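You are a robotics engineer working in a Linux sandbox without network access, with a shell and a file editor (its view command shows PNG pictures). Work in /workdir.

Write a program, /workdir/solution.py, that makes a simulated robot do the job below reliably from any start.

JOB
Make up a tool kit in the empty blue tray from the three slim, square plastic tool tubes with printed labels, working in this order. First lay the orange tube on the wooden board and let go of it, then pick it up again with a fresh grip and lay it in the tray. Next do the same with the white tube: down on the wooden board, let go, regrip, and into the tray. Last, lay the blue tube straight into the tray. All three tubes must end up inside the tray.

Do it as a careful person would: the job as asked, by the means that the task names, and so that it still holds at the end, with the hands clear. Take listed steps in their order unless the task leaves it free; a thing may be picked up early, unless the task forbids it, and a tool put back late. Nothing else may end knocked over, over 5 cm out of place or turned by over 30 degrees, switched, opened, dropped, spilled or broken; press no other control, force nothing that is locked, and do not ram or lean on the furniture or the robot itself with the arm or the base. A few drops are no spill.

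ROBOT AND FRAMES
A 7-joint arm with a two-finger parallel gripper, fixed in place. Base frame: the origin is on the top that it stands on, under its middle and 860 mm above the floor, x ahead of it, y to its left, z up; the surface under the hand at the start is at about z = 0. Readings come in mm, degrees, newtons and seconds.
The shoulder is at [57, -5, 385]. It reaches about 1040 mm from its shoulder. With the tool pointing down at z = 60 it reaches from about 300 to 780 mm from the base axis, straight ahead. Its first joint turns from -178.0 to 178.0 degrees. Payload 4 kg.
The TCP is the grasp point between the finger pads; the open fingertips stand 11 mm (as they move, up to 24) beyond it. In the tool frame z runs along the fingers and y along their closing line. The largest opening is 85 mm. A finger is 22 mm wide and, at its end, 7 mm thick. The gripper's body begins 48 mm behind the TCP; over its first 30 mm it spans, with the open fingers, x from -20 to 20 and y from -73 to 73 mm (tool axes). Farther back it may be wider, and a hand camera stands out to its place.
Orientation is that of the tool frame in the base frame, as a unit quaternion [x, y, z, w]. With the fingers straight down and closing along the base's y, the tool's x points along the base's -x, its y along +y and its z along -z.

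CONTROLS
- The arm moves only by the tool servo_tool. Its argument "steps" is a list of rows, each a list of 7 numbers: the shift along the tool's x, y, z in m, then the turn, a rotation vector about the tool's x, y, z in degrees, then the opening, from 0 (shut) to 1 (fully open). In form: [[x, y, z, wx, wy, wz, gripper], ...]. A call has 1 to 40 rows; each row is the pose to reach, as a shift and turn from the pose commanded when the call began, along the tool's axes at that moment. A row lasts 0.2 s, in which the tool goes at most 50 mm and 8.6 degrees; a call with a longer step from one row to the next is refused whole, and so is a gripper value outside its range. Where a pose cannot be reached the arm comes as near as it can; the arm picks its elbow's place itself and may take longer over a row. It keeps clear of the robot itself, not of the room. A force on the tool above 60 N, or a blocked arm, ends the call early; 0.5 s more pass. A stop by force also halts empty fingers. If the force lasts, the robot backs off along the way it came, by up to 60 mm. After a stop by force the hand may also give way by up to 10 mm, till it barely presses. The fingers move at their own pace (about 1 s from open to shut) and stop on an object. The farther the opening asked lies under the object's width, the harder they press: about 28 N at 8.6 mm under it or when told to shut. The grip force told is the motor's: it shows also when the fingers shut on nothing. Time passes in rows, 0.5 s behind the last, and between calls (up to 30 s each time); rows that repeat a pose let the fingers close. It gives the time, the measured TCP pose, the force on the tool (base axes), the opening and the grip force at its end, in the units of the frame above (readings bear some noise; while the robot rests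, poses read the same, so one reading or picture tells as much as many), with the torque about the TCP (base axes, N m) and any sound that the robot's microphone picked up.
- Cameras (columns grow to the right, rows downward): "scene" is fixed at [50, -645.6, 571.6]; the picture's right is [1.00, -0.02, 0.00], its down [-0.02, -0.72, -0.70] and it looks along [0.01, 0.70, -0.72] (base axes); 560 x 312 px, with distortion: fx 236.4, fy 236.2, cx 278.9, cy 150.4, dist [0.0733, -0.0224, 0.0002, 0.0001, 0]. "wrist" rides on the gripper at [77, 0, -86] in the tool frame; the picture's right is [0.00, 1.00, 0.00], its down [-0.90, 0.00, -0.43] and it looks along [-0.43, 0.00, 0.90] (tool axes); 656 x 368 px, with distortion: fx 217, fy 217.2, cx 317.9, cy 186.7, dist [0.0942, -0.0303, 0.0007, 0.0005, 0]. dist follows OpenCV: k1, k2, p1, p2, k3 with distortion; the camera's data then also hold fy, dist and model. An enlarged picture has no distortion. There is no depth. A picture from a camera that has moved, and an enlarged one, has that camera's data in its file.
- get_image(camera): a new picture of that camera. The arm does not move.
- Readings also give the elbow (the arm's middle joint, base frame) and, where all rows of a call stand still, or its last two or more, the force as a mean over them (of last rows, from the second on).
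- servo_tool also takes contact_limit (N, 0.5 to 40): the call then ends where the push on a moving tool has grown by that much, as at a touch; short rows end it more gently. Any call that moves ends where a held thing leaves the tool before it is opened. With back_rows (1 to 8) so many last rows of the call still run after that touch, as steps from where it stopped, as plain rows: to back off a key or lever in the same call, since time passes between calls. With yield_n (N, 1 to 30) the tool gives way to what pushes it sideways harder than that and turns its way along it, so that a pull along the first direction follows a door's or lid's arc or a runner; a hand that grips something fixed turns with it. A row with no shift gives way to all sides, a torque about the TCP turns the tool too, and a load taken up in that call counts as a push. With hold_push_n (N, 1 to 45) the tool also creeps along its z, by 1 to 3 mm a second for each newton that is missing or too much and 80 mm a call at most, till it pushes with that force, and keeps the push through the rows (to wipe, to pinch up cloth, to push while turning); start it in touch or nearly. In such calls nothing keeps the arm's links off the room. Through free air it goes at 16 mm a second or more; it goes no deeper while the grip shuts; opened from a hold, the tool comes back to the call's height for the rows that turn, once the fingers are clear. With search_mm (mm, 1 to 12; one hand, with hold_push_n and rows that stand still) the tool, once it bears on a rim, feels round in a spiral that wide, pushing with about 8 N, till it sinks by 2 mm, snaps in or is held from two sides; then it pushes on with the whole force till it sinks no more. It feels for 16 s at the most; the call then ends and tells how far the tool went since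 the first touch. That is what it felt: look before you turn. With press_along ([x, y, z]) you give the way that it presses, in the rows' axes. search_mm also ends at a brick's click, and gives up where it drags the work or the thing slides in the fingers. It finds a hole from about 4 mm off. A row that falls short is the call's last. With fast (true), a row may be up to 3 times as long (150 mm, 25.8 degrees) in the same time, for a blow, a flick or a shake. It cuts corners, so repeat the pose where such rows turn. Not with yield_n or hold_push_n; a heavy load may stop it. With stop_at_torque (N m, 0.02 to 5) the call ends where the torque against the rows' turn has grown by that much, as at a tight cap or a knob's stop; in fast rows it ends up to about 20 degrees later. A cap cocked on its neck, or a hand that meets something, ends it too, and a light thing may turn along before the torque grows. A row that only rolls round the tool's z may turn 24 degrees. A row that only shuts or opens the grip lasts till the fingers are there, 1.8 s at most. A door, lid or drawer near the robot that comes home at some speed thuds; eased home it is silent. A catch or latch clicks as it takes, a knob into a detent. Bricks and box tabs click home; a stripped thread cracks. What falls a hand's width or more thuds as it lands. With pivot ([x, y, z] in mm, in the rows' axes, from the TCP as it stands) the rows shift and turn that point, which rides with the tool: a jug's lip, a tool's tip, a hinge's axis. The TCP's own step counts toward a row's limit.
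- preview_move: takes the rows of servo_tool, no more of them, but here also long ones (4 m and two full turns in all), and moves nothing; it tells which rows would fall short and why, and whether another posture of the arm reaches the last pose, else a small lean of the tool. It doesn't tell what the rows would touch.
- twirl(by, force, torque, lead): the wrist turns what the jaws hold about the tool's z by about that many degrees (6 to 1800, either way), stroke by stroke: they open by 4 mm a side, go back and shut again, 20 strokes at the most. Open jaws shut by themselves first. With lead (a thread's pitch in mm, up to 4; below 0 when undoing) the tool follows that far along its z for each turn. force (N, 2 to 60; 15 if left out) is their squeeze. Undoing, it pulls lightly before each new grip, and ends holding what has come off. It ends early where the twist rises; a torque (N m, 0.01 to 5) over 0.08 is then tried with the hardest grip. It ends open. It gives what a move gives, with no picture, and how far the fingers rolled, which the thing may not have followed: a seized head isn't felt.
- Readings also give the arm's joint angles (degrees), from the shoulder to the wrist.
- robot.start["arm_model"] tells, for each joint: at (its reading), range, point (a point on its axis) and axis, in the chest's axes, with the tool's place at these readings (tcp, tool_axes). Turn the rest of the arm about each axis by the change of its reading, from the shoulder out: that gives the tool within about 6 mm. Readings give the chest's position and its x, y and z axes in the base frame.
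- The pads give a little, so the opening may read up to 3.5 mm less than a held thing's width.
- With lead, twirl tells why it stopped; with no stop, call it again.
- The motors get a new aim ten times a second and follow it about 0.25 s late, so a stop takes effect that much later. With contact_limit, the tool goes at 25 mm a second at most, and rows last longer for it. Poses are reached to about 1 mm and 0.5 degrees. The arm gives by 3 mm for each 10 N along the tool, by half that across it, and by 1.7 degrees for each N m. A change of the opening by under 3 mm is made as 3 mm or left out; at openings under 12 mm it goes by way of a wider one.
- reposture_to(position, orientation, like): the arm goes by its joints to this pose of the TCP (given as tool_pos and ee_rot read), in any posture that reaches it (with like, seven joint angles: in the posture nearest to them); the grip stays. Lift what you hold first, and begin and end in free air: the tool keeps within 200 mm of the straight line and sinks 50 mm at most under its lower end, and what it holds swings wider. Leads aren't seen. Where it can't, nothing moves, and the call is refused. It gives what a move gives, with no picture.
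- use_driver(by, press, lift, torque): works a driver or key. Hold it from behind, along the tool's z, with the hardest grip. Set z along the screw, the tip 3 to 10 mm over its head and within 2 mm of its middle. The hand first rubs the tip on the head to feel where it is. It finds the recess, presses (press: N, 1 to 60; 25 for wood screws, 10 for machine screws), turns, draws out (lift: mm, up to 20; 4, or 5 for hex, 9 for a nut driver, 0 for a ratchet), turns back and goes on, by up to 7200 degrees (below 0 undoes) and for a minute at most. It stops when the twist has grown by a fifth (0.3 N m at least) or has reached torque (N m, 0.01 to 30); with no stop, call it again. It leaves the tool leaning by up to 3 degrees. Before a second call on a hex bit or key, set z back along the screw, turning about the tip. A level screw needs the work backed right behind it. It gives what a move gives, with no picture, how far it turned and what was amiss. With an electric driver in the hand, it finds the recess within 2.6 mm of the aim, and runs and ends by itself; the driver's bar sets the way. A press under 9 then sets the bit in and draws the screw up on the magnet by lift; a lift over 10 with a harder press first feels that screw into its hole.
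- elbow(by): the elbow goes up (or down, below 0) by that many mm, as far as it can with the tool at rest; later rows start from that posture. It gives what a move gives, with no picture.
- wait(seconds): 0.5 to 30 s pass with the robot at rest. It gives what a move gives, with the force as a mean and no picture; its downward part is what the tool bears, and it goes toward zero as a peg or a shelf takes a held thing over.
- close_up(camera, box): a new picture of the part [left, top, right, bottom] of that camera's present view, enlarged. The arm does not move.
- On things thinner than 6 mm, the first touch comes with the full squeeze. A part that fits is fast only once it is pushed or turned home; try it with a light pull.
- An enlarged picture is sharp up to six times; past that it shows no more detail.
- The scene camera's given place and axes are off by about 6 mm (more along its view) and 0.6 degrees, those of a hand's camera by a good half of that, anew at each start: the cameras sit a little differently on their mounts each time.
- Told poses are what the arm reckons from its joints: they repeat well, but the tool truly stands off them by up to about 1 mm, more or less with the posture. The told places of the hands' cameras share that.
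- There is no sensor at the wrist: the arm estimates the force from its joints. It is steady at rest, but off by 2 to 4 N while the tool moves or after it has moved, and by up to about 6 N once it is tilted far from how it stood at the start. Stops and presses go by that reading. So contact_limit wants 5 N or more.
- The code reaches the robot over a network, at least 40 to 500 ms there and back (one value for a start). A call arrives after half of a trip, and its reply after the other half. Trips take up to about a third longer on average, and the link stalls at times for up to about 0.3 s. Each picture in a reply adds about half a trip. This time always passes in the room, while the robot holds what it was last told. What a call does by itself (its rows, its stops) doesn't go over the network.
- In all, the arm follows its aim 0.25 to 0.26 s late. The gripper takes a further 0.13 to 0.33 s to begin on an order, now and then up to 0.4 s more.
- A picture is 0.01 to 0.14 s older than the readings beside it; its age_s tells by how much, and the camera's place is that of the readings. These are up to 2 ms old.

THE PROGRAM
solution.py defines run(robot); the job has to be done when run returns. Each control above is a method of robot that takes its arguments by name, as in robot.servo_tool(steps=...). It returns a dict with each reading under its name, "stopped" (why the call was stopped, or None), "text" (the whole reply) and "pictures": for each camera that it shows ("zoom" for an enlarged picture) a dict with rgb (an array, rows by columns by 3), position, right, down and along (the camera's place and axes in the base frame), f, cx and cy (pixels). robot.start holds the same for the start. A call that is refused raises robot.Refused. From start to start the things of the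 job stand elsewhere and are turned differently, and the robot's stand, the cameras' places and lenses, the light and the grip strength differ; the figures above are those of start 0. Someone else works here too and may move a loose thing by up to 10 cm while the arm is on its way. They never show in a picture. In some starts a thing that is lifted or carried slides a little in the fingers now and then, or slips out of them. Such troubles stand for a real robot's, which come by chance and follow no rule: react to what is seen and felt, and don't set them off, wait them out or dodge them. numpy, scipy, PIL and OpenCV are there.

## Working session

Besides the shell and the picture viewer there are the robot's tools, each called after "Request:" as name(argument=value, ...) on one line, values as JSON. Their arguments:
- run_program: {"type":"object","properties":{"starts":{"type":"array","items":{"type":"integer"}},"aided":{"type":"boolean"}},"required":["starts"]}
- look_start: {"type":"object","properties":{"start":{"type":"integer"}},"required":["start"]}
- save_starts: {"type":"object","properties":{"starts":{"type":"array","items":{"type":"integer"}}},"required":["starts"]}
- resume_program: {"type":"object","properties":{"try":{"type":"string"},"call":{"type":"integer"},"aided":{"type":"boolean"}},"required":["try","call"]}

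Start 0 reads:
time: 0.0
tool_pos: [463.2, 9.2, 212.3]
ee_rot: [0.0, 1.0, 0.0, 0.0]
ft_force: [0.0, 0.0, 0.0]
torque: [0.0, 0.0, 0.0]
opening: 85.2
grip_force: 0.2
joint angles: [-32.7, 38.3, -50.7, 109.7, 38.4, 50.7, 142.2]
elbow: [272.0, -145.2, 717.8]
chest position: [0.1, 0.1, 384.7]
chest axes: [[1.0, 0.0, 0.0], [0.0, 1.0, 0.0], [0.0, 0.0, 1.0]]
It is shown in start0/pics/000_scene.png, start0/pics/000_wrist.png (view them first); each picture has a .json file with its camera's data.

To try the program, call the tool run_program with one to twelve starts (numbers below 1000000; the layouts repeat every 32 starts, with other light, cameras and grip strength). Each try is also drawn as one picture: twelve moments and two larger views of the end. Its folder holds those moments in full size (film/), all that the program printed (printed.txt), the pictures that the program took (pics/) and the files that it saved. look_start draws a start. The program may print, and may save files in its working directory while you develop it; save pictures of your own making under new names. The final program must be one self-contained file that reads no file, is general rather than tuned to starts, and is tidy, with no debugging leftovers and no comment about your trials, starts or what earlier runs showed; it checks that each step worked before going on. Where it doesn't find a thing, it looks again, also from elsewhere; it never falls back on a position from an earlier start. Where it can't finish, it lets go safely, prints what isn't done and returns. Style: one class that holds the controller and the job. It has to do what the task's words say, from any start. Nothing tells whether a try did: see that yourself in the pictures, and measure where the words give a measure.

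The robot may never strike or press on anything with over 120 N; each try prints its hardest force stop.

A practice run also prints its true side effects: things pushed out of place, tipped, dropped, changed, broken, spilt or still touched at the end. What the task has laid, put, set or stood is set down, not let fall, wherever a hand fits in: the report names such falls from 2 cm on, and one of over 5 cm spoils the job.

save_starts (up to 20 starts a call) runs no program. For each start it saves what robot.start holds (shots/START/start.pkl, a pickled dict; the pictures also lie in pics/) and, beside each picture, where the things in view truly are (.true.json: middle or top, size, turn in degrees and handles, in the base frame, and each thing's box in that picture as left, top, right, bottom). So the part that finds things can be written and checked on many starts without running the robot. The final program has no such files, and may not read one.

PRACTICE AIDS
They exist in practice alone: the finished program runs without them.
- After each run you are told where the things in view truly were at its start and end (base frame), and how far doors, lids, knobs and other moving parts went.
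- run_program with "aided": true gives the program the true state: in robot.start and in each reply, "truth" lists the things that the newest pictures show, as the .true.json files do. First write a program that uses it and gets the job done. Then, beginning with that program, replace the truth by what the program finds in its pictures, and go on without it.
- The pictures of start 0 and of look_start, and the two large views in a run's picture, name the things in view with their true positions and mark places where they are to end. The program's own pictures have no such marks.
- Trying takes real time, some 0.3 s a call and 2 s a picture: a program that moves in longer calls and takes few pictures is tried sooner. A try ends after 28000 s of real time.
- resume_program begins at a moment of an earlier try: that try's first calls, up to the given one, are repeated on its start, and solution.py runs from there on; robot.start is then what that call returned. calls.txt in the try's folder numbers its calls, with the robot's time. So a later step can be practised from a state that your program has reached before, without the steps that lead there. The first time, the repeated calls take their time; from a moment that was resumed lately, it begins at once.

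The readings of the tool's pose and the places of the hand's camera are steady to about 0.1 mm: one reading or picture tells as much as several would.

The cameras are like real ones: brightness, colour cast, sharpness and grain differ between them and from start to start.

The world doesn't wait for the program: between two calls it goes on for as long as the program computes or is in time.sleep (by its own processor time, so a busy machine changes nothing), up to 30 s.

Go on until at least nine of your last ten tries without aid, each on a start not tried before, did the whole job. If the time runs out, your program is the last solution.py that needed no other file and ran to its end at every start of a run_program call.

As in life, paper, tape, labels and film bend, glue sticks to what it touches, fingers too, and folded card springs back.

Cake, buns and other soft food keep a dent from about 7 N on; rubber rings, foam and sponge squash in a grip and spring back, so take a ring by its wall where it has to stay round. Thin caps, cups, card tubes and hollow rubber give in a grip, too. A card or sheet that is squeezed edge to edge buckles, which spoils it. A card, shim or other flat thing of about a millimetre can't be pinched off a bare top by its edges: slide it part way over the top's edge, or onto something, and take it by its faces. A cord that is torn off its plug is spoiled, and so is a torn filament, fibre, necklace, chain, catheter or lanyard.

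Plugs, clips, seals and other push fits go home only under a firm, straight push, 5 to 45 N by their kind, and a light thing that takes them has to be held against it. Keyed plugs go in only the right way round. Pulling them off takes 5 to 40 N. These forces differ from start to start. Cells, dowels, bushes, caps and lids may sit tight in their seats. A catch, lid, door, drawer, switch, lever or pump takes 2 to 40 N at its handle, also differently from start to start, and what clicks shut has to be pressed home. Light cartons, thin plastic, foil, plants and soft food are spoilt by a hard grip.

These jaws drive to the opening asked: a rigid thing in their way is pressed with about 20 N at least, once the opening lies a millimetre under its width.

```bash
cd /workdir; ls -laR . | head -50; cat start0/pics/*.json; nproc; python3 -V; python3 -c "import cv2, scipy, numpy; print(cv2.__version__, scipy.__version__, numpy.__version__)"; pip list 2>/dev/null
```

```text
.:
total 16
drwxr-xr-x  4 agent agent 4096 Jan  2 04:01 .
drwxr-xr-x 22 root  root  4096 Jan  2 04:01 ..
drwxr-xr-x  2 agent agent 4096 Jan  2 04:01 pics
drwxr-xr-x  3 agent agent 4096 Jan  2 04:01 start0

./pics:
total 8
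drwxr-xr-x 2 agent agent 4096 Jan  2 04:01 .
drwxr-xr-x 4 agent agent 4096 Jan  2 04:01 ..

./start0:
total 12
drwxr-xr-x 3 agent agent 4096 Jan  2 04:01 .
drwxr-xr-x 4 agent agent 4096 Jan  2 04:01 ..
drwxr-xr-x 2 agent agent 4096 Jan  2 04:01 pics

./start0/pics:
total 584
drwxr-xr-x 2 agent agent   4096 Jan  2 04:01 .
drwxr-xr-x 3 agent agent   4096 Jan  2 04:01 ..
-rw-r--r-- 1 agent agent    273 Jan  1  1970 000_scene.json
-rw-r--r-- 1 agent agent 255900 Jan  1  1970 000_scene.png
-rw-r--r-- 1 agent agent    271 Jan  1  1970 000_wrist.json
-rw-r--r-- 1 agent agent 320412 Jan  1  1970 000_wrist.png
{"position": [50.0, -645.6, 571.6], "right": [0.9998, -0.0211, 0.0], "down": [-0.0152, -0.7176, -0.6962], "along": [0.0147, 0.6961, -0.7178], "f": 236.4, "cx": 278.9, "cy": 150.4, "fy": 236.2, "dist": [0.0733, -0.0224, 0.0002, 0.0001, 0], "model": "radial", "age_s": 0.123}{"position": [386.3, 10.3, 299.1], "right": [0.0008, 1.0, -0.0008], "down": [0.9028, -0.0004, 0.4301], "along": [0.4301, -0.0011, -0.9028], "f": 217.0, "cx": 317.9, "cy": 186.7, "fy": 217.2, "dist": [0.0942, -0.0303, 0.0007, 0.0005, 0], "model": "radial", "age_s": 0.115}2
Python 3.13.15
4.12.0 1.16.1 2.3.5
```

View /workdir/start0/pics/000_scene.png

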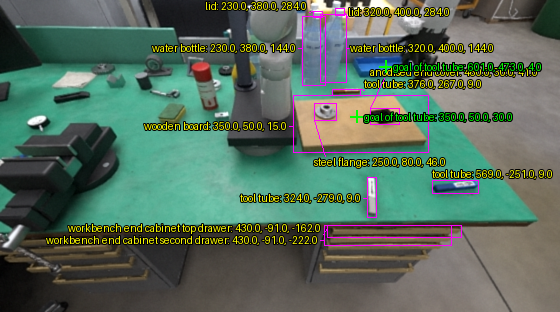

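View /workdir/start0/pics/000_wrist.png

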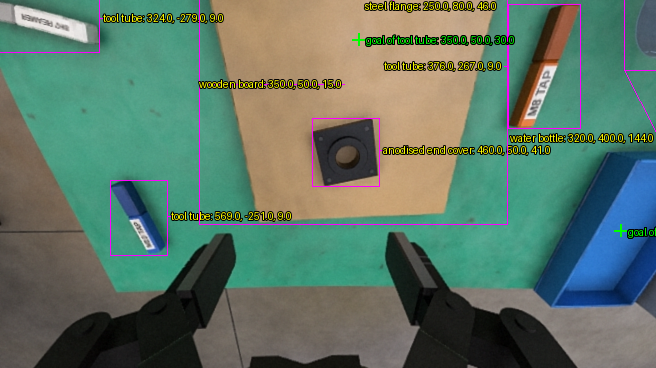

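Request:
save_starts(starts=[0,1,2,3,4,5,6,7,8,9,10,11,12,13,14,15])

```text
shots/0: start.pkl, pics/000_scene.true.json, pics/000_wrist.true.json
shots/1: start.pkl, pics/000_scene.true.json, pics/000_wrist.true.json
shots/2: start.pkl, pics/000_scene.true.json, pics/000_wrist.true.json
shots/3: start.pkl, pics/000_scene.true.json, pics/000_wrist.true.json
shots/4: start.pkl, pics/000_scene.true.json, pics/000_wrist.true.json
shots/5: start.pkl, pics/000_scene.true.json, pics/000_wrist.true.json
shots/6: start.pkl, pics/000_scene.true.json, pics/000_wrist.true.json
shots/7: start.pkl, pics/000_scene.true.json, pics/000_wrist.true.json
shots/8: start.pkl, pics/000_scene.true.json, pics/000_wrist.true.json
shots/9: start.pkl, pics/000_scene.true.json, pics/000_wrist.true.json
shots/10: start.pkl, pics/000_scene.true.json, pics/000_wrist.true.json
shots/11: start.pkl, pics/000_scene.true.json, pics/000_wrist.true.json
shots/12: start.pkl, pics/000_scene.true.json, pics/000_wrist.true.json
shots/13: start.pkl, pics/000_scene.true.json, pics/000_wrist.true.json
shots/14: start.pkl, pics/000_scene.true.json, pics/000_wrist.true.json
shots/15: start.pkl, pics/000_scene.true.json, pics/000_wrist.true.json
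```

Request:
look_start(start=1)

```text
time: 0.0
tool_pos: [475.1, -263.8, 321.3]
ee_rot: [0.0, 1.0, 0.0, 0.0]
ft_force: [0.0, 0.0, 0.0]
torque: [0.0, 0.0, 0.0]
opening: 85.3
grip_force: 0.1
joint angles: [-17.6, 29.6, 23.8, 84.9, -12.4, 68.0, -136.7]
elbow: [258.0, -68.9, 749.0]
chest position: [-0.0, 0.1, 384.7]
chest axes: [[1.0, 0.0, 0.0], [0.0, 1.0, 0.0], [0.0, 0.0, 1.0]]
pictures: runs/002_start1/pics/000_scene.png, runs/002_start1/pics/000_wrist.png
```

Request:
save_starts(starts=[16,17,18,19,20,21,22,23,24,25,26,27,28,29,30,31])

```text
shots/16: start.pkl, pics/000_scene.true.json, pics/000_wrist.true.json
shots/17: start.pkl, pics/000_scene.true.json, pics/000_wrist.true.json
shots/18: start.pkl, pics/000_scene.true.json, pics/000_wrist.true.json
shots/19: start.pkl, pics/000_scene.true.json, pics/000_wrist.true.json
shots/20: start.pkl, pics/000_scene.true.json, pics/000_wrist.true.json
shots/21: start.pkl, pics/000_scene.true.json, pics/000_wrist.true.json
shots/22: start.pkl, pics/000_scene.true.json, pics/000_wrist.true.json
shots/23: start.pkl, pics/000_scene.true.json, pics/000_wrist.true.json
shots/24: start.pkl, pics/000_scene.true.json, pics/000_wrist.true.json
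shots/25: start.pkl, pics/000_scene.true.json, pics/000_wrist.true.json
shots/26: start.pkl, pics/000_scene.true.json, pics/000_wrist.true.json
shots/27: start.pkl, pics/000_scene.true.json, pics/000_wrist.true.json
shots/28: start.pkl, pics/000_scene.true.json, pics/000_wrist.true.json
shots/29: start.pkl, pics/000_scene.true.json, pics/000_wrist.true.json
shots/30: start.pkl, pics/000_scene.true.json, pics/000_wrist.true.json
shots/31: start.pkl, pics/000_scene.true.json, pics/000_wrist.true.json
```

```bash
cd /workdir; ls shots/0 shots/0/pics; cat shots/0/pics/*.true.json; python3 -c "
import pickle
d=pickle.load(open('shots/0/start.pkl','rb'))
def show(d,ind=0):
    for k,v in d.items():
        if isinstance(v,dict):
            print(' '*ind,k); show(v,ind+2)
        elif hasattr(v,'shape'): print(' '*ind,k,v.shape,v.dtype, v if v.size<20 else '')
        else: print(' '*ind,k,repr(v))
show(d)
"
```

```text
shots/0:
pics
start.pkl

shots/0/pics:
000_scene.json
000_scene.png
000_scene.true.json
000_wrist.json
000_wrist.png
000_wrist.true.json
{"time_s": 0.0, "things": [{"name": "tool tube", "centre": [376.0, 267.0, 9.0], "size": [120.0, 18.0, 18.0], "yaw": -179.0, "tilt": 0, "foot_top_z": [0.0, 18.0], "box": [332, 89, 360, 95]}, {"name": "wooden board", "top": [350.0, 50.0, 30.0], "size": [360.0, 220.0], "yaw": 0.0}, {"name": "blue parts tray", "top": [601.0, 473.0, 4.0], "size": [128.0, 248.0], "yaw": -89.0}, {"name": "tool tube", "centre": [324.0, -279.0, 9.0], "size": [120.0, 18.0, 18.0], "yaw": -105.0, "tilt": 0, "foot_top_z": [0.0, 18.0], "box": [367, 177, 376, 217]}, {"name": "tool tube", "centre": [569.0, -251.0, 9.0], "size": [120.0, 18.0, 18.0], "yaw": -173.0, "tilt": 0, "foot_top_z": [0.0, 18.0], "box": [432, 180, 478, 193]}, {"name": "anodised end cover",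 "centre": [460.0, 50.0, 41.0], "size": [70.0, 70.0, 21.0], "yaw": 12.0, "tilt": 0, "foot_top_z": [30.0, 51.0], "box": [370, 108, 399, 124]}, {"name": "wooden board", "centre": [350.0, 50.0, 15.0], "size": [420.0, 270.0, 30.0], "yaw": 3.0, "tilt": 0, "foot_top_z": [0.0, 30.0], "box": [293, 95, 428, 152]}, {"name": "steel flange", "centre": [250.0, 80.0, 46.0], "size": [78.0, 78.0, 31.0], "yaw": 0.0, "tilt": 0, "foot_top_z": [30.0, 61.0], "box": [314, 103, 336, 120]}, {"name": "workbench end cabinet top drawer", "centre": [430.0, -91.0, -162.0], "handles": [[430.0, -310.0, -142.0]], "moves": "slides", "axis": [0.0, -1.0, 0.0], "now": 0.0, "shut_open": [0.0, 410.0], "box": [327, 225, 461, 237]}, {"name": "lid", "centre": [320.0, 400.0, 284.0], "size": [32.0, 32.0, 16.0], "yaw": 50.0, "tilt": 0, "foot_top_z": [276.0, 292.0], "box": [335, 8, 344, 15]}, {"name": "water bottle", "centre": [320.0, 400.0, 144.0], "size": [80.0, 80.0, 288.0], "yaw": 50.0, "tilt": 0, "foot_top_z": [0.0, 288.0], "box": [320, 14, 346, 82]}, {"name": "lid", "centre": [230.0, 380.0, 284.0], "size": [32.0, 32.0, 16.0], "yaw": 0.0, "tilt": 0, "foot_top_z": [276.0, 292.0], "box": [313, 11, 322, 17]}, {"name": "workbench end cabinet second drawer", "centre": [430.0, -91.0, -222.0], "handles": [[430.0, -310.0, -202.0]], "moves": "slides", "axis": [0.0, -1.0, 0.0], "now": 0.0, "shut_open": [0.0, 410.0], "box": [324, 225, 451, 245]}, {"name": "water bottle", "centre": [230.0, 380.0, 144.0], "size": [80.0, 80.0, 288.0], "yaw": 0.0, "tilt": 0, "foot_top_z": [0.0, 288.0], "box": [302, 16, 325, 85]}]}{"time_s": 0.0, "things": [{"name": "tool tube", "centre": [376.0, 267.0, 9.0], "size": [120.0, 18.0, 18.0], "yaw": -179.0, "tilt": 0, "foot_top_z": [0.0, 18.0], "box": [508, 4, 580, 128]}, {"name": "wooden board",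 "top": [350.0, 50.0, 30.0], "size": [360.0, 220.0], "yaw": 0.0}, {"name": "blue parts tray", "top": [601.0, 473.0, 4.0], "size": [128.0, 248.0], "yaw": -89.0}, {"name": "tool tube", "centre": [324.0, -279.0, 9.0], "size": [120.0, 18.0, 18.0], "yaw": -105.0, "tilt": 0, "foot_top_z": [0.0, 18.0], "box": [-32, -15, 99, 52]}, {"name": "tool tube", "centre": [569.0, -251.0, 9.0], "size": [120.0, 18.0, 18.0], "yaw": -173.0, "tilt": 0, "foot_top_z": [0.0, 18.0], "box": [110, 180, 167, 255]}, {"name": "anodised end cover", "centre": [460.0, 50.0, 41.0], "size": [70.0, 70.0, 21.0], "yaw": 12.0, "tilt": 0, "foot_top_z": [30.0, 51.0], "box": [312, 118, 379, 186]}, {"name": "wooden board", "centre": [350.0, 50.0, 15.0], "size": [420.0, 270.0, 30.0], "yaw": 3.0, "tilt": 0, "foot_top_z": [0.0, 30.0], "box": [199, -50, 507, 224]}, {"name": "steel flange", "centre": [250.0, 80.0, 46.0], "size": [78.0, 78.0, 31.0], "yaw": 0.0, "tilt": 0, "foot_top_z": [30.0, 61.0], "box": [365, -50, 421, -35]}, {"name": "workbench end cabinet top drawer", "centre": [430.0, -91.0, -162.0], "handles": [[430.0, -310.0, -142.0]], "moves": "slides", "axis": [0.0, -1.0, 0.0], "now": 0.0, "shut_open": [0.0, 410.0]}, {"name": "lid", "centre": [320.0, 400.0, 284.0], "size": [32.0, 32.0, 16.0], "yaw": 50.0, "tilt": 0, "foot_top_z": [276.0, 292.0]}, {"name": "water bottle", "centre": [320.0, 400.0, 144.0], "size": [80.0, 80.0, 288.0], "yaw": 50.0, "tilt": 0, "foot_top_z": [0.0, 288.0], "box": [624, -34, 690, 70]}, {"name": "lid", "centre": [230.0, 380.0, 284.0], "size": [32.0, 32.0, 16.0], "yaw": 0.0, "tilt": 0, "foot_top_z": [276.0, 292.0]}, {"name": "workbench end cabinet second drawer", "centre": [430.0, -91.0, -222.0], "handles": [[430.0, -310.0, -202.0]], "moves": "slides", "axis": [0.0, -1.0, 0.0], "now": 0.0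, "shut_open": [0.0, 410.0]}, {"name": "water bottle", "centre": [230.0, 380.0, 144.0], "size": [80.0, 80.0, 288.0], "yaw": 0.0, "tilt": 0, "foot_top_z": [0.0, 288.0]}]} stopped None
 text 'time: 0.0\ntool_pos: [463.2, 9.2, 212.3]\nee_rot: [0.0, 1.0, 0.0, 0.0]\nft_force: [0.0, 0.0, 0.0]\ntorque: [0.0, 0.0, 0.0]\nopening: 85.2\ngrip_force: 0.2\njoint angles: [-32.7, 38.3, -50.7, 109.7, 38.4, 50.7, 142.2]\nelbow: [272.0, -145.2, 717.8]\nchest position: [0.1, 0.1, 384.7]\nchest axes: [[1.0, 0.0, 0.0], [0.0, 1.0, 0.0], [0.0, 0.0, 1.0]]'
 time 0.0
 tool_pos [463.2, 9.2, 212.3]
 ee_rot [0.0, 1.0, 0.0, 0.0]
 ft_force [0.0, 0.0, 0.0]
 torque [0.0, 0.0, 0.0]
 opening 85.2
 grip_force 0.2
 joint angles [-32.7, 38.3, -50.7, 109.7, 38.4, 50.7, 142.2]
 elbow [272.0, -145.2, 717.8]
 chest position [0.1, 0.1, 384.7]
 chest axes [[1.0, 0.0, 0.0], [0.0, 1.0, 0.0], [0.0, 0.0, 1.0]]
 pictures
   scene
     position (3,) float64 [  50.  -645.6  571.6]
     right (3,) float64 [ 0.9998 -0.0211  0.    ]
     down (3,) float64 [-0.0152 -0.7176 -0.6962]
     along (3,) float64 [ 0.0147  0.6961 -0.7178]
     f 236.4
     cx 278.9
     cy 150.4
     fy 236.2
     dist (5,) float64 [ 0.0733 -0.0224  0.0002  0.0001  0.    ]
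     model 'radial'
     age_s 0.123
     rgb (312, 560, 3) uint8 
   wrist
     position (3,) float64 [386.3  10.3 299.1]
     right (3,) float64 [ 8.e-04  1.e+00 -8.e-04]
     down (3,) float64 [ 9.028e-01 -4.000e-04  4.301e-01]
     along (3,) float64 [ 0.4301 -0.0011 -0.9028]
     f 217.0
     cx 317.9
     cy 186.7
     fy 217.2
     dist (5,) float64 [ 0.0942 -0.0303  0.0007  0.0005  0.    ]
     model 'radial'
     age_s 0.115
     rgb (368, 656, 3) uint8 
 arm_model
   at [-32.66, 38.34, -50.7, 109.65, 38.38, 50.68, 142.21]
   range [[-175.0, 175.0], [-126.0, 126.0], [-175.0, 175.0], [2.0, 145.0], [-175.0, 175.0], [-117.0, 117.0], [-175.0, 175.0]]
   point [[60.0, 0.0, -128.3], [57.1, -4.5, 0.0], [163.5, -80.3, 165.1], [272.3, -145.3, 333.1], [398.7, -41.0, 204.1], [463.4, 9.3, 137.0], [463.3, 9.3, -30.5]]
   axis [[0.0, 0.0, 1.0], [0.5397, 0.8419, 0.0], [-0.5222, 0.3347, -0.7844], [-0.1692, 0.8608, 0.48], [-0.6116, -0.4736, 0.6338], [-0.6125, 0.7905, -0.0003], [0.0, 0.0004, 1.0]]
   slides [False, False, False, False, False, False, False]
   tcp [463.3, 9.3, -172.5]
   tool_axes [[-1.0, 0.0003, 0.0], [0.0003, 1.0, -0.0004], [0.0, -0.0004, -1.0]]
```

View /workdir/runs/002_start1/pics/000_scene.png

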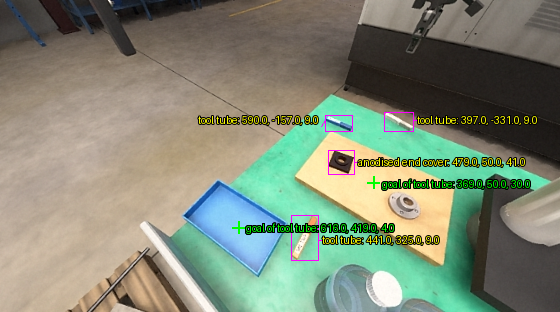

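View /workdir/runs/002_start1/pics/000_wrist.png

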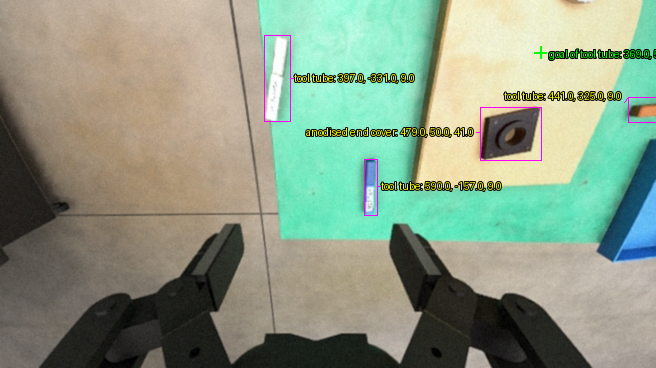

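```bash
cd /workdir; mkdir -p dev; cat > dev/tab.py <<'E'
import json,pickle,numpy as np,cv2
for s in range(32):
    d=pickle.load(open(f'shots/{s}/start.pkl','rb'))
    th=[]
    for c in('scene','wrist'):
        for t in json.load(open(f'shots/{s}/pics/000_{c}.true.json'))['things']:
            t=dict(t);t.pop('box',None)
            if t not in th: th.append(t)
    print('==',s,d['tool_pos'],d['ee_rot'],d['joint angles'],'cam',d['pictures']['scene']['position'],d['pictures']['scene']['f'],d['pictures']['scene']['rgb'].shape,d['pictures']['wrist']['f'],d['pictures']['wrist']['rgb'].shape, d['chest position'])
    print('   ',' | '.join(f"{t['name'][:9]} {[int(v) for v in t.get('centre',t.get('top'))]} {int(t.get('yaw',0))}" for t in sorted(th,key=lambda t:t['name']) if 'drawer' not in t['name'] and t['name']!='lid'))
for c in('scene','wrist'):
  for k in range(2):
    ims=[cv2.resize(cv2.imread(f'shots/{s}/pics/000_{c}.png'),(500,280)) for s in range(16*k,16*k+16)]
    for i,im in enumerate(ims): cv2.putText(im,str(16*k+i),(5,20),0,0.7,(0,0,255),2)
    cv2.imwrite(f'dev/m_{c}{k}.png',np.vstack([np.hstack(ims[i*4:i*4+4]) for i in range(4)]))
E
python3 dev/tab.py
```

```text
== 0 [463.2, 9.2, 212.3] [0.0, 1.0, 0.0, 0.0] [-32.7, 38.3, -50.7, 109.7, 38.4, 50.7, 142.2] cam [  50.  -645.6  571.6] 236.4 (312, 560, 3) 217.0 (368, 656, 3) [0.1, 0.1, 384.7]
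    anodised  [460, 50, 41] 12 | blue part [601, 473, 4] -89 | steel fla [250, 80, 46] 0 | tool tube [376, 267, 9] -179 | tool tube [324, -279, 9] -105 | tool tube [569, -251, 9] -173 | water bot [320, 400, 144] 50 | water bot [230, 380, 144] 0 | wooden bo [350, 50, 30] 0 | wooden bo [350, 50, 15] 3
== 1 [475.1, -263.8, 321.3] [0.0, 1.0, 0.0, 0.0] [-17.6, 29.6, 23.8, 84.9, -12.4, 68.0, -136.7] cam [402.4 497.  565.6] 187.8 (312, 560, 3) 217.0 (368, 656, 3) [-0.0, 0.1, 384.7]
    anodised  [479, 50, 41] 12 | blue part [616, 419, 4] -83 | tool tube [441, 325, 9] -84 | tool tube [397, -331, 9] 166 | tool tube [590, -157, 9] -176 | wooden bo [369, 50, 30] 0
== 2 [390.9, 296.2, 278.6] [0.0, 1.0, 0.0, 0.0] [34.6, 26.4, -10.2, 97.8, 5.4, 56.2, 133.3] cam [  54.8 -647.9  573.4] 213.2 (312, 560, 3) 217.0 (368, 656, 3) [0.1, 0.1, 384.6]
    anodised  [460, -59, 41] 12 | blue part [581, 404, 4] 174 | parts tra [581, 404, 18] 174 | steel fla [250, -29, 46] 0 | tool tube [371, 365, 9] -97 | tool tube [303, -288, 9] -33 | tool tube [582, -296, 9] 13 | water bot [270, 400, 144] 50 | water bot [180, 380, 144] 0 | water bot [275, 495, 144] 150 | wooden bo [350, -59, 30] 0 | wooden bo [350, -59, 15] 3
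== 3 [394.0, -242.4, 266.8] [0.0, 1.0, 0.0, 0.001] [-22.3, 23.6, 18.9, 105.7, -9.5, 52.2, -134.4] cam [ 222.  -647.3  571.2] 210.3 (312, 560, 3) 217.0 (368, 656, 3) [-0.1, -0.1, 384.7]
    anodised  [328, -322, 41] -33 | blue part [639, -105, 4] 139 | parts tra [639, -105, 18] 139 | steel fla [201, -153, 46] -45 | tool tube [455, -78, 9] -176 | tool tube [62, -342, 9] -37 | tool tube [272, -585, 9] 123 | water bot [474, 92, 144] 5 | water bot [396, 141, 144] -45 | wooden bo [250, -245, 30] -45 | wooden bo [250, -245, 15] -42
== 4 [568.2, -69.6, 316.0] [0.0, 1.0, 0.0, 0.0] [20.0, 37.7, 49.5, 81.4, -28.9, 74.1, -148.6] cam [ 402.7 -646.6  572.1] 216.5 (312, 560, 3) 217.0 (368, 656, 3) [-0.1, -0.0, 384.7]
    anodised  [510, -22, 41] 12 | blue part [626, 385, 4] -88 | steel fla [300, 8, 46] 0 | tool tube [466, 188, 9] 174 | tool tube [325, -322, 9] -25 | tool tube [715, -210, 9] 87 | wooden bo [400, -22, 30] 0 | wooden bo [400, -22, 15] 3
== 5 [504.4, -159.7, 292.4] [0.0, 1.0, -0.001, 0.001] [6.6, 31.8, 41.2, 92.4, -22.6, 64.3, -139.6] cam [  53.7 -647.8  572. ] 228.1 (312, 560, 3) 217.0 (368, 656, 3) [0.0, 0.2, 384.7]
    anodised  [510, -11, 41] 12 | blue part [631, 375, 4] -155 | steel fla [300, 19, 46] 0 | tool tube [430, 239, 9] 6 | tool tube [413, -339, 9] -174 | tool tube [555, -239, 9] 110 | wooden bo [400, -11, 30] 0 | wooden bo [400, -11, 15] 3
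== 6 [413.7, 262.0, 288.7] [0.0, 1.0, 0.0, 0.0] [23.8, 26.0, -18.0, 97.5, 9.2, 57.9, 135.0] cam [  54.4 -647.7  573. ] 252.7 (312, 560, 3) 217.0 (368, 656, 3) [0.0, -0.1, 384.9]
    anodised  [510, 84, 41] 12 | blue part [636, 331, 4] -87 | parts tra [636, 331, 18] -87 | steel fla [300, 114, 46] 0 | tool tube [463, 368, 9] -90 | tool tube [375, -262, 9] 125 | tool tube [525, -156, 9] -133 | water bot [320, 400, 144] 50 | water bot [230, 380, 144] 0 | water bot [325, 495, 144] 150 | water bot [230, 475, 144] 100 | wooden bo [400, 84, 30] 0 | wooden bo [400, 84, 15] 3
== 7 [538.6, 71.8, 273.1] [0.0, 1.0, 0.0, 0.0] [-22.6, 42.2, -54.1, 89.2, 36.1, 67.4, 141.3] cam [  50.9 -491.7  568.5] 215.2 (312, 560, 3) 217.0 (368, 656, 3) [-0.0, -0.1, 384.7]
    anodised  [510, 17, 41] 12 | blue part [647, 375, 4] 8 | parts tra [647, 375, 18] 8 | steel fla [300, 47, 46] 0 | tool tube [478, 404, 9] 135 | tool tube [341, -216, 9] 166 | tool tube [499, -165, 9] -172 | water bot [320, 400, 144] 50 | wooden bo [400, 17, 30] 0 | wooden bo [400, 17, 15] 3
== 8 [201.3, 504.8, 213.0] [0.0, 1.0, 0.0, 0.0] [72.1, 40.1, -3.5, 86.0, 2.8, 53.9, 103.6] cam [ 403.1 -496.8  572.3] 178.7 (312, 560, 3) 217.0 (368, 656, 3) [-0.0, 0.0, 384.7]
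    anodised  [399, 322, 41] 57 | blue part [127, 726, 4] 124 | parts tra [127, 726, 18] 124 | steel fla [229, 195, 46] 45 | tool tube [202, 431, 9] -135 | tool tube [417, 73, 9] -126 | tool tube [583, 332, 9] -46 | water bot [-56, 509, 144] 95 | water bot [-106, 431, 144] 45 | wooden bo [321, 245, 30] 45 | wooden bo [321, 245, 15] 48
== 9 [540.6, 54.0, 321.0] [0.0, 1.0, 0.0, 0.0] [-27.5, 41.6, -61.6, 84.6, 37.0, 75.9, 142.9] cam [ 220.2 -497.   731. ] 193.8 (312, 560, 3) 217.0 (368, 656, 3) [-0.0, -0.1, 385.0]
    anodised  [510, 9, 41] 12 | blue part [620, 330, 4] 145 | parts tra [620, 330, 18] 145 | steel fla [300, 39, 46] 0 | tool tube [460, 259, 9] 90 | tool tube [421, -270, 9] 142 | tool tube [550, -271, 9] 84 | wooden bo [400, 9, 30] 0 | wooden bo [400, 9, 15] 3
== 10 [32.5, 436.8, 302.3] [0.0, 1.0, 0.0, 0.0] [88.2, 23.7, -7.4, 96.9, 3.5, 59.6, 83.3] cam [398.8 646.8 571.3] 178.0 (312, 560, 3) 217.0 (368, 656, 3) [-0.1, 0.0, 384.8]
    aluminium [-198, 297, 20] 140 | blue part [167, 660, 4] 39 | parts tra [167, 660, 18] 39 | steel fla [211, 214, 46] 45 | tool tube [52, 554, 9] 155 | tool tube [447, 48, 9] 131 | tool tube [604, 249, 9] 110 | water bot [-57, 509, 144] 95 | water bot [-106, 431, 144] 45 | water bot [-120, 580, 144] -165 | water bot [-173, 499, 144] 145 | wooden bo [303, 263, 30] 45
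== 11 [392.4, 242.7, 234.4] [0.0, 1.0, 0.0, 0.0] [22.4, 27.7, -18.8, 107.4, 11.9, 46.8, 132.6] cam [  52.3 -496.9  731.7] 263.5 (312, 560, 3) 217.0 (368, 656, 3) [0.0, 0.1, 384.7]
    anodised  [510, 85, 41] 12 | blue part [597, 403, 4] -178 | parts tra [597, 403, 18] -178 | steel fla [300, 115, 46] 0 | tool tube [462, 418, 9] 87 | tool tube [408, -286, 9] 118 | tool tube [627, -200, 9] -53 | water bot [320, 400, 144] 50 | water bot [230, 380, 144] 0 | water bot [325, 495, 144] 150 | water bot [230, 475, 144] 100 | wooden bo [400, 85, 30] 0 | wooden bo [400, 85, 15] 3
== 12 [477.2, 260.4, 321.2] [0.001, 1.0, 0.001, 0.0] [17.1, 30.9, -23.7, 83.7, 12.8, 68.0, 137.3] cam [  53.6 -647.6  732.2] 258.9 (312, 560, 3) 217.0 (368, 656, 3) [0.1, 0.1, 384.7]
    anodised  [510, 8, 41] 12 | blue part [654, 337, 4] -14 | parts tra [654, 337, 18] -14 | steel fla [300, 38, 46] 0 | tool tube [435, 366, 9] 89 | tool tube [380, -254, 9] -161 | tool tube [528, -173, 9] 169 | water bot [320, 400, 144] 50 | water bot [230, 380, 144] 0 | water bot [325, 495, 144] 150 | water bot [230, 475, 144] 100 | wooden bo [400, 8, 30] 0 | wooden bo [400, 8, 15] 3
== 13 [387.2, 381.7, 254.1] [0.001, 1.0, 0.0, 0.001] [44.6, 34.7, -7.5, 87.9, 5.1, 57.6, 126.4] cam [ 222.4 -646.7  731.8] 236.6 (312, 560, 3) 217.0 (368, 656, 3) [-0.1, 0.1, 384.6]
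    aluminium [70, 350, 20] 95 | blue part [625, 337, 4] 76 | parts tra [625, 337, 18] 76 | steel fla [267, 80, 46] 0 | tool tube [427, 300, 9] 90 | tool tube [376, -288, 9] -100 | tool tube [512, -171, 9] -168 | water bot [320, 400, 144] 50 | water bot [325, 495, 144] 150 | water bot [230, 380, 144] 0 | water bot [230, 475, 144] 100 | wooden bo [367, 50, 30] 0
== 14 [514.1, 218.1, 293.4] [0.0, 1.0, 0.0, 0.0] [6.0, 36.1, -33.0, 83.6, 20.5, 66.4, 137.8] cam [ 222.7 -646.3  732.4] 234.8 (312, 560, 3) 217.0 (368, 656, 3) [0.0, 0.1, 384.7]
    anodised  [510, -41, 41] 12 | blue part [568, 433, 4] -116 | parts tra [568, 433, 18] -116 | steel fla [300, -11, 46] 0 | tool tube [613, 238, 9] -95 | tool tube [359, -303, 9] -89 | tool tube [632, -252, 9] 31 | water bot [320, 400, 144] 50 | water bot [230, 380, 144] 0 | water bot [325, 495, 144] 150 | wooden bo [400, -41, 30] 0 | wooden bo [400, -41, 15] 3
== 15 [457.7, -292.9, 288.9] [0.001, 1.0, 0.0, 0.0] [-24.8, 31.4, 18.5, 87.5, -10.7, 62.8, -134.4] cam [221.  496.7 731.3] 228.3 (312, 560, 3) 217.0 (368, 656, 3) [0.2, -0.1, 384.8]
    anodised  [460, -9, 41] 12 | blue part [594, 374, 4] -13 | tool tube [430, 290, 9] -36 | tool tube [324, -297, 9] -109 | tool tube [478, -243, 9] -59 | wooden bo [350, -9, 30] 0 | wooden bo [350, -9, 15] 3
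== 16 [541.7, 45.4, 296.3] [0.0, 1.0, 0.001, 0.002] [-28.0, 42.5, -59.4, 87.3, 37.7, 71.9, 143.3] cam [ 221.4 -646.1  731.9] 231.2 (312, 560, 3) 217.0 (368, 656, 3) [-0.1, -0.0, 384.9]
    anodised  [510, 12, 41] 12 | blue part [634, 368, 4] -34 | parts tra [634, 368, 18] -34 | steel fla [300, 42, 46] 0 | tool tube [460, 436, 9] 76 | tool tube [353, -275, 9] 6 | tool tube [661, -232, 9] 156 | wooden bo [400, 12, 30] 0 | wooden bo [400, 12, 15] 3
== 17 [511.6, 10.2, 282.4] [0.0, 1.0, 0.0, 0.0] [-37.5, 44.3, -67.5, 94.7, 43.0, 71.0, 140.6] cam [  50.3 -496.8  725.1] 243.8 (312, 560, 3) 217.0 (368, 656, 3) [-0.0, 0.1, 384.9]
    anodised  [460, -10, 41] 12 | blue part [545, 394, 4] -89 | steel fla [250, 20, 46] 0 | tool tube [371, 217, 9] 18 | tool tube [318, -296, 9] 165 | tool tube [483, -255, 9] -18 | wooden bo [350, -10, 30] 0 | wooden bo [350, -10, 15] 3
== 18 [396.5, 164.3, 278.6] [0.0, 1.0, 0.0, 0.0] [-2.2, 22.4, -37.1, 109.9, 16.7, 53.1, 137.0] cam [ 221.2 -496.1  571.8] 213.6 (312, 560, 3) 217.0 (368, 656, 3) [0.0, -0.0, 384.7]
    anodised  [510, 12, 41] 12 | blue part [619, 382, 4] -163 | steel fla [300, 42, 46] 0 | tool tube [558, 206, 9] -8 | tool tube [358, -294, 9] -40 | tool tube [711, -178, 9] -82 | water bot [320, 400, 144] 50 | water bot [230, 380, 144] 0 | water bot [325, 495, 144] 150 | water bot [230, 475, 144] 100 | wooden bo [400, 12, 30] 0 | wooden bo [400, 12, 15] 3
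== 19 [511.9, -182.8, 321.0] [0.0, 1.0, 0.0, 0.0] [1.7, 31.2, 38.3, 86.3, -20.0, 69.5, -140.4] cam [219.8 496.8 731.1] 183.0 (312, 560, 3) 217.0 (368, 656, 3) [0.0, 0.1, 384.8]
    anodised  [472, 50, 41] 12 | blue part [598, 410, 4] 40 | tool tube [422, 300, 9] 90 | tool tube [391, -284, 9] 59 | tool tube [506, -173, 9] -179 | wooden bo [362, 50, 30] 0 | wooden bo [362, 50, 15] 3
== 20 [487.8, -237.4, 321.0] [0.0, 1.0, 0.0, 0.0] [-12.6, 29.6, 26.3, 85.5, -13.6, 68.1, -139.0] cam [ 219.9 -495.8  566. ] 209.0 (312, 560, 3) 217.0 (368, 656, 3) [-0.0, -0.0, 384.8]
    anodised  [510, -45, 41] 12 | blue part [637, 395, 4] -175 | steel fla [300, -15, 46] 0 | tool tube [467, 243, 9] -88 | tool tube [400, -285, 9] 0 | tool tube [518, -286, 9] -106 | wooden bo [400, -45, 30] 0 | wooden bo [400, -45, 15] 3
== 21 [543.5, 6.3, 263.1] [0.0, 1.0, 0.0, 0.001] [-32.0, 44.8, -57.9, 90.2, 40.1, 67.8, 145.8] cam [  54.4 -498.1  572.7] 248.6 (312, 560, 3) 217.0 (368, 656, 3) [0.0, -0.1, 384.7]
    anodised  [510, -10, 41] 12 | blue part [630, 310, 4] 0 | parts tra [630, 310, 18] 0 | steel fla [300, 20, 46] 0 | tool tube [529, 313, 9] -98 | tool tube [327, -276, 9] 100 | tool tube [670, -296, 9] -42 | wooden bo [400, -10, 30] 0 | wooden bo [400, -10, 15] 3
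== 22 [391.0, 377.7, 312.1] [0.0, 1.0, 0.0, 0.0] [43.4, 31.0, -8.4, 82.8, 4.7, 66.6, 127.5] cam [  51.  -496.3  731.6] 218.1 (312, 560, 3) 217.0 (368, 656, 3) [0.1, 0.1, 384.7]
    blue part [626, 408, 4] -91 | parts tra [626, 408, 18] -91 | tool tube [439, 167, 9] 178 | tool tube [327, -284, 9] 132 | tool tube [667, -275, 9] 124 | water bot [320, 400, 144] 50 | water bot [325, 495, 144] 150 | water bot [230, 380, 144] 0 | water bot [230, 475, 144] 100 | wooden bo [400, -26, 30] 0
== 23 [471.3, 269.7, 320.8] [-0.002, 1.0, -0.001, 0.0] [19.3, 30.9, -22.3, 83.6, 12.2, 68.0, 136.8] cam [ 218.8 -495.7  572.2] 190.8 (312, 560, 3) 217.0 (368, 656, 3) [-0.0, 0.0, 384.9]
    anodised  [510, 94, 41] 12 | blue part [581, 402, 4] -6 | parts tra [581, 402, 18] -6 | steel fla [300, 124, 46] 0 | tool tube [470, 401, 9] -94 | tool tube [329, -264, 9] -36 | tool tube [520, -143, 9] -101 | water bot [320, 400, 144] 50 | water bot [230, 380, 144] 0 | water bot [325, 495, 144] 150 | wooden bo [400, 94, 30] 0 | wooden bo [400, 94, 15] 3
== 24 [444.3, 285.0, 307.5] [0.0, 1.0, -0.001, 0.0] [26.3, 29.1, -15.6, 88.0, 8.4, 64.2, 136.3] cam [ 218.7 -645.6  572.4] 212.7 (312, 560, 3) 217.0 (368, 656, 3) [-0.0, -0.0, 384.8]
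    anodised  [510, -5, 41] 12 | blue part [605, 339, 4] -13 | parts tra [605, 339, 18] -13 | steel fla [300, 25, 46] 0 | tool tube [403, 208, 9] -133 | tool tube [387, -296, 9] 39 | tool tube [645, -252, 9] 4 | water bot [320, 400, 144] 50 | water bot [230, 380, 144] 0 | water bot [325, 495, 144] 150 | water bot [230, 475, 144] 100 | wooden bo [400, -5, 30] 0
== 25 [252.3, 384.3, 257.7] [0.0, 1.0, 0.0, 0.0] [56.3, 26.5, -9.7, 102.4, 5.5, 51.6, 111.6] cam [ 402.6 -496.5  572.1] 200.6 (312, 560, 3) 217.0 (368, 656, 3) [-0.0, -0.0, 384.8]
    aluminium [70, 350, 20] 95 | blue part [586, 343, 4] -177 | steel fla [268, 80, 46] 0 | tool tube [477, 334, 9] -100 | tool tube [375, -254, 9] 21 | tool tube [495, -145, 9] -167 | water bot [230, 381, 144] -2 | water bot [320, 400, 144] 50 | water bot [230, 475, 144] 100 | water bot [325, 495, 144] 150 | water bot [-30, 450, 144] -160 | wooden bo [368, 50, 30] 0
== 26 [331.3, 279.1, 301.3] [0.001, 1.0, 0.0, 0.0] [40.9, 17.9, -6.1, 105.9, 2.2, 56.2, 132.0] cam [  52.7 -497.6  731.4] 195.4 (312, 560, 3) 217.0 (368, 656, 3) [0.2, -0.1, 384.8]
    anodised  [459, 50, 41] 12 | blue part [632, 402, 4] 3 | steel fla [249, 80, 46] 0 | tool tube [370, 282, 9] -143 | tool tube [355, -212, 9] 107 | tool tube [650, -91, 9] -88 | water bot [320, 400, 144] 50 | water bot [230, 380, 144] 0 | water bot [325, 495, 144] 150 | water bot [230, 475, 144] 100 | wooden bo [349, 50, 30] 0 | wooden bo [349, 50, 15] 3
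== 27 [362.6, -222.7, 236.1] [0.0, 1.0, 0.0, 0.0] [-22.3, 22.7, 18.7, 114.8, -10.2, 44.0, -132.9] cam [399.  498.  730.6] 187.8 (312, 560, 3) 217.0 (368, 656, 3) [-0.1, -0.1, 384.8]
    anodised  [460, -59, 41] 12 | blue part [583, 322, 4] 172 | steel fla [250, -29, 46] 0 | tool tube [405, 279, 9] -107 | tool tube [374, -308, 9] -148 | tool tube [571, -298, 9] -107 | wooden bo [350, -59, 30] 0 | wooden bo [350, -59, 15] 3
== 28 [395.2, 150.6, 224.5] [0.0, 1.0, 0.001, 0.0] [0.8, 26.4, -31.1, 115.9, 19.8, 42.7, 136.0] cam [ 397.8 -496.6  571.9] 239.5 (312, 560, 3) 217.0 (368, 656, 3) [-0.0, -0.1, 384.8]
    aluminium [70, 350, 20] 95 | anodised  [458, 50, 41] 12 | blue part [616, 405, 4] 118 | parts tra [616, 405, 18] 118 | steel fla [248, 80, 46] 0 | tool tube [403, 264, 9] 41 | tool tube [384, -266, 9] -55 | tool tube [503, -163, 9] -137 | water bot [320, 400, 144] 50 | water bot [230, 380, 144] 0 | water bot [325, 495, 144] 150 | water bot [230, 475, 144] 100 | wooden bo [348, 50, 30] 0 | wooden bo [348, 50, 15] 3
== 29 [268.9, 471.4, 258.3] [-0.001, 1.0, 0.0, -0.001] [62.0, 35.9, -6.6, 84.6, 4.4, 59.8, 110.6] cam [ 397.7 -646.   572.3] 231.3 (312, 560, 3) 217.0 (368, 656, 3) [0.0, 0.2, 384.7]
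    aluminium [70, 350, 20] 95 | blue part [657, 370, 4] 0 | tool tube [472, 361, 9] -158 | tool tube [351, -150, 9] 21 | tool tube [577, -174, 9] -30 | water bot [230, 475, 144] 100 | water bot [325, 495, 144] 150 | water bot [320, 400, 144] 50 | water bot [230, 380, 144] 0 | water bot [-30, 450, 144] -160 | wooden bo [427, 50, 30] 0
== 30 [524.1, 143.7, 252.9] [0.0, 1.0, 0.0, 0.0] [-8.4, 39.7, -42.4, 90.7, 29.5, 61.2, 138.1] cam [  51.7 -646.5  731.6] 259.5 (312, 560, 3) 217.0 (368, 656, 3) [0.2, -0.1, 384.7]
    anodised  [510, -20, 41] 12 | blue part [615, 306, 4] -9 | parts tra [615, 306, 18] -9 | steel fla [300, 10, 46] 0 | tool tube [452, 203, 9] 113 | tool tube [414, -320, 9] -162 | tool tube [620, -288, 9] 121 | water bot [320, 400, 144] 50 | water bot [230, 380, 144] 0 | water bot [325, 495, 144] 150 | wooden bo [400, -20, 30] 0 | wooden bo [400, -20, 15] 3
== 31 [542.4, -28.2, 259.1] [0.0, 1.0, 0.0, 0.0] [25.6, 37.7, 47.3, 93.0, -30.3, 62.9, -150.0] cam [ 219.9 -495.4  572.3] 231.8 (312, 560, 3) 217.0 (368, 656, 3) [0.2, 0.0, 384.9]
    anodised  [510, 96, 41] 12 | blue part [630, 416, 4] 0 | steel fla [300, 126, 46] 0 | tool tube [497, 332, 9] -86 | tool tube [417, -248, 9] -7 | tool tube [570, -127, 9] -66 | wooden bo [400, 96, 30] 0 | wooden bo [400, 96, 15] 3
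```

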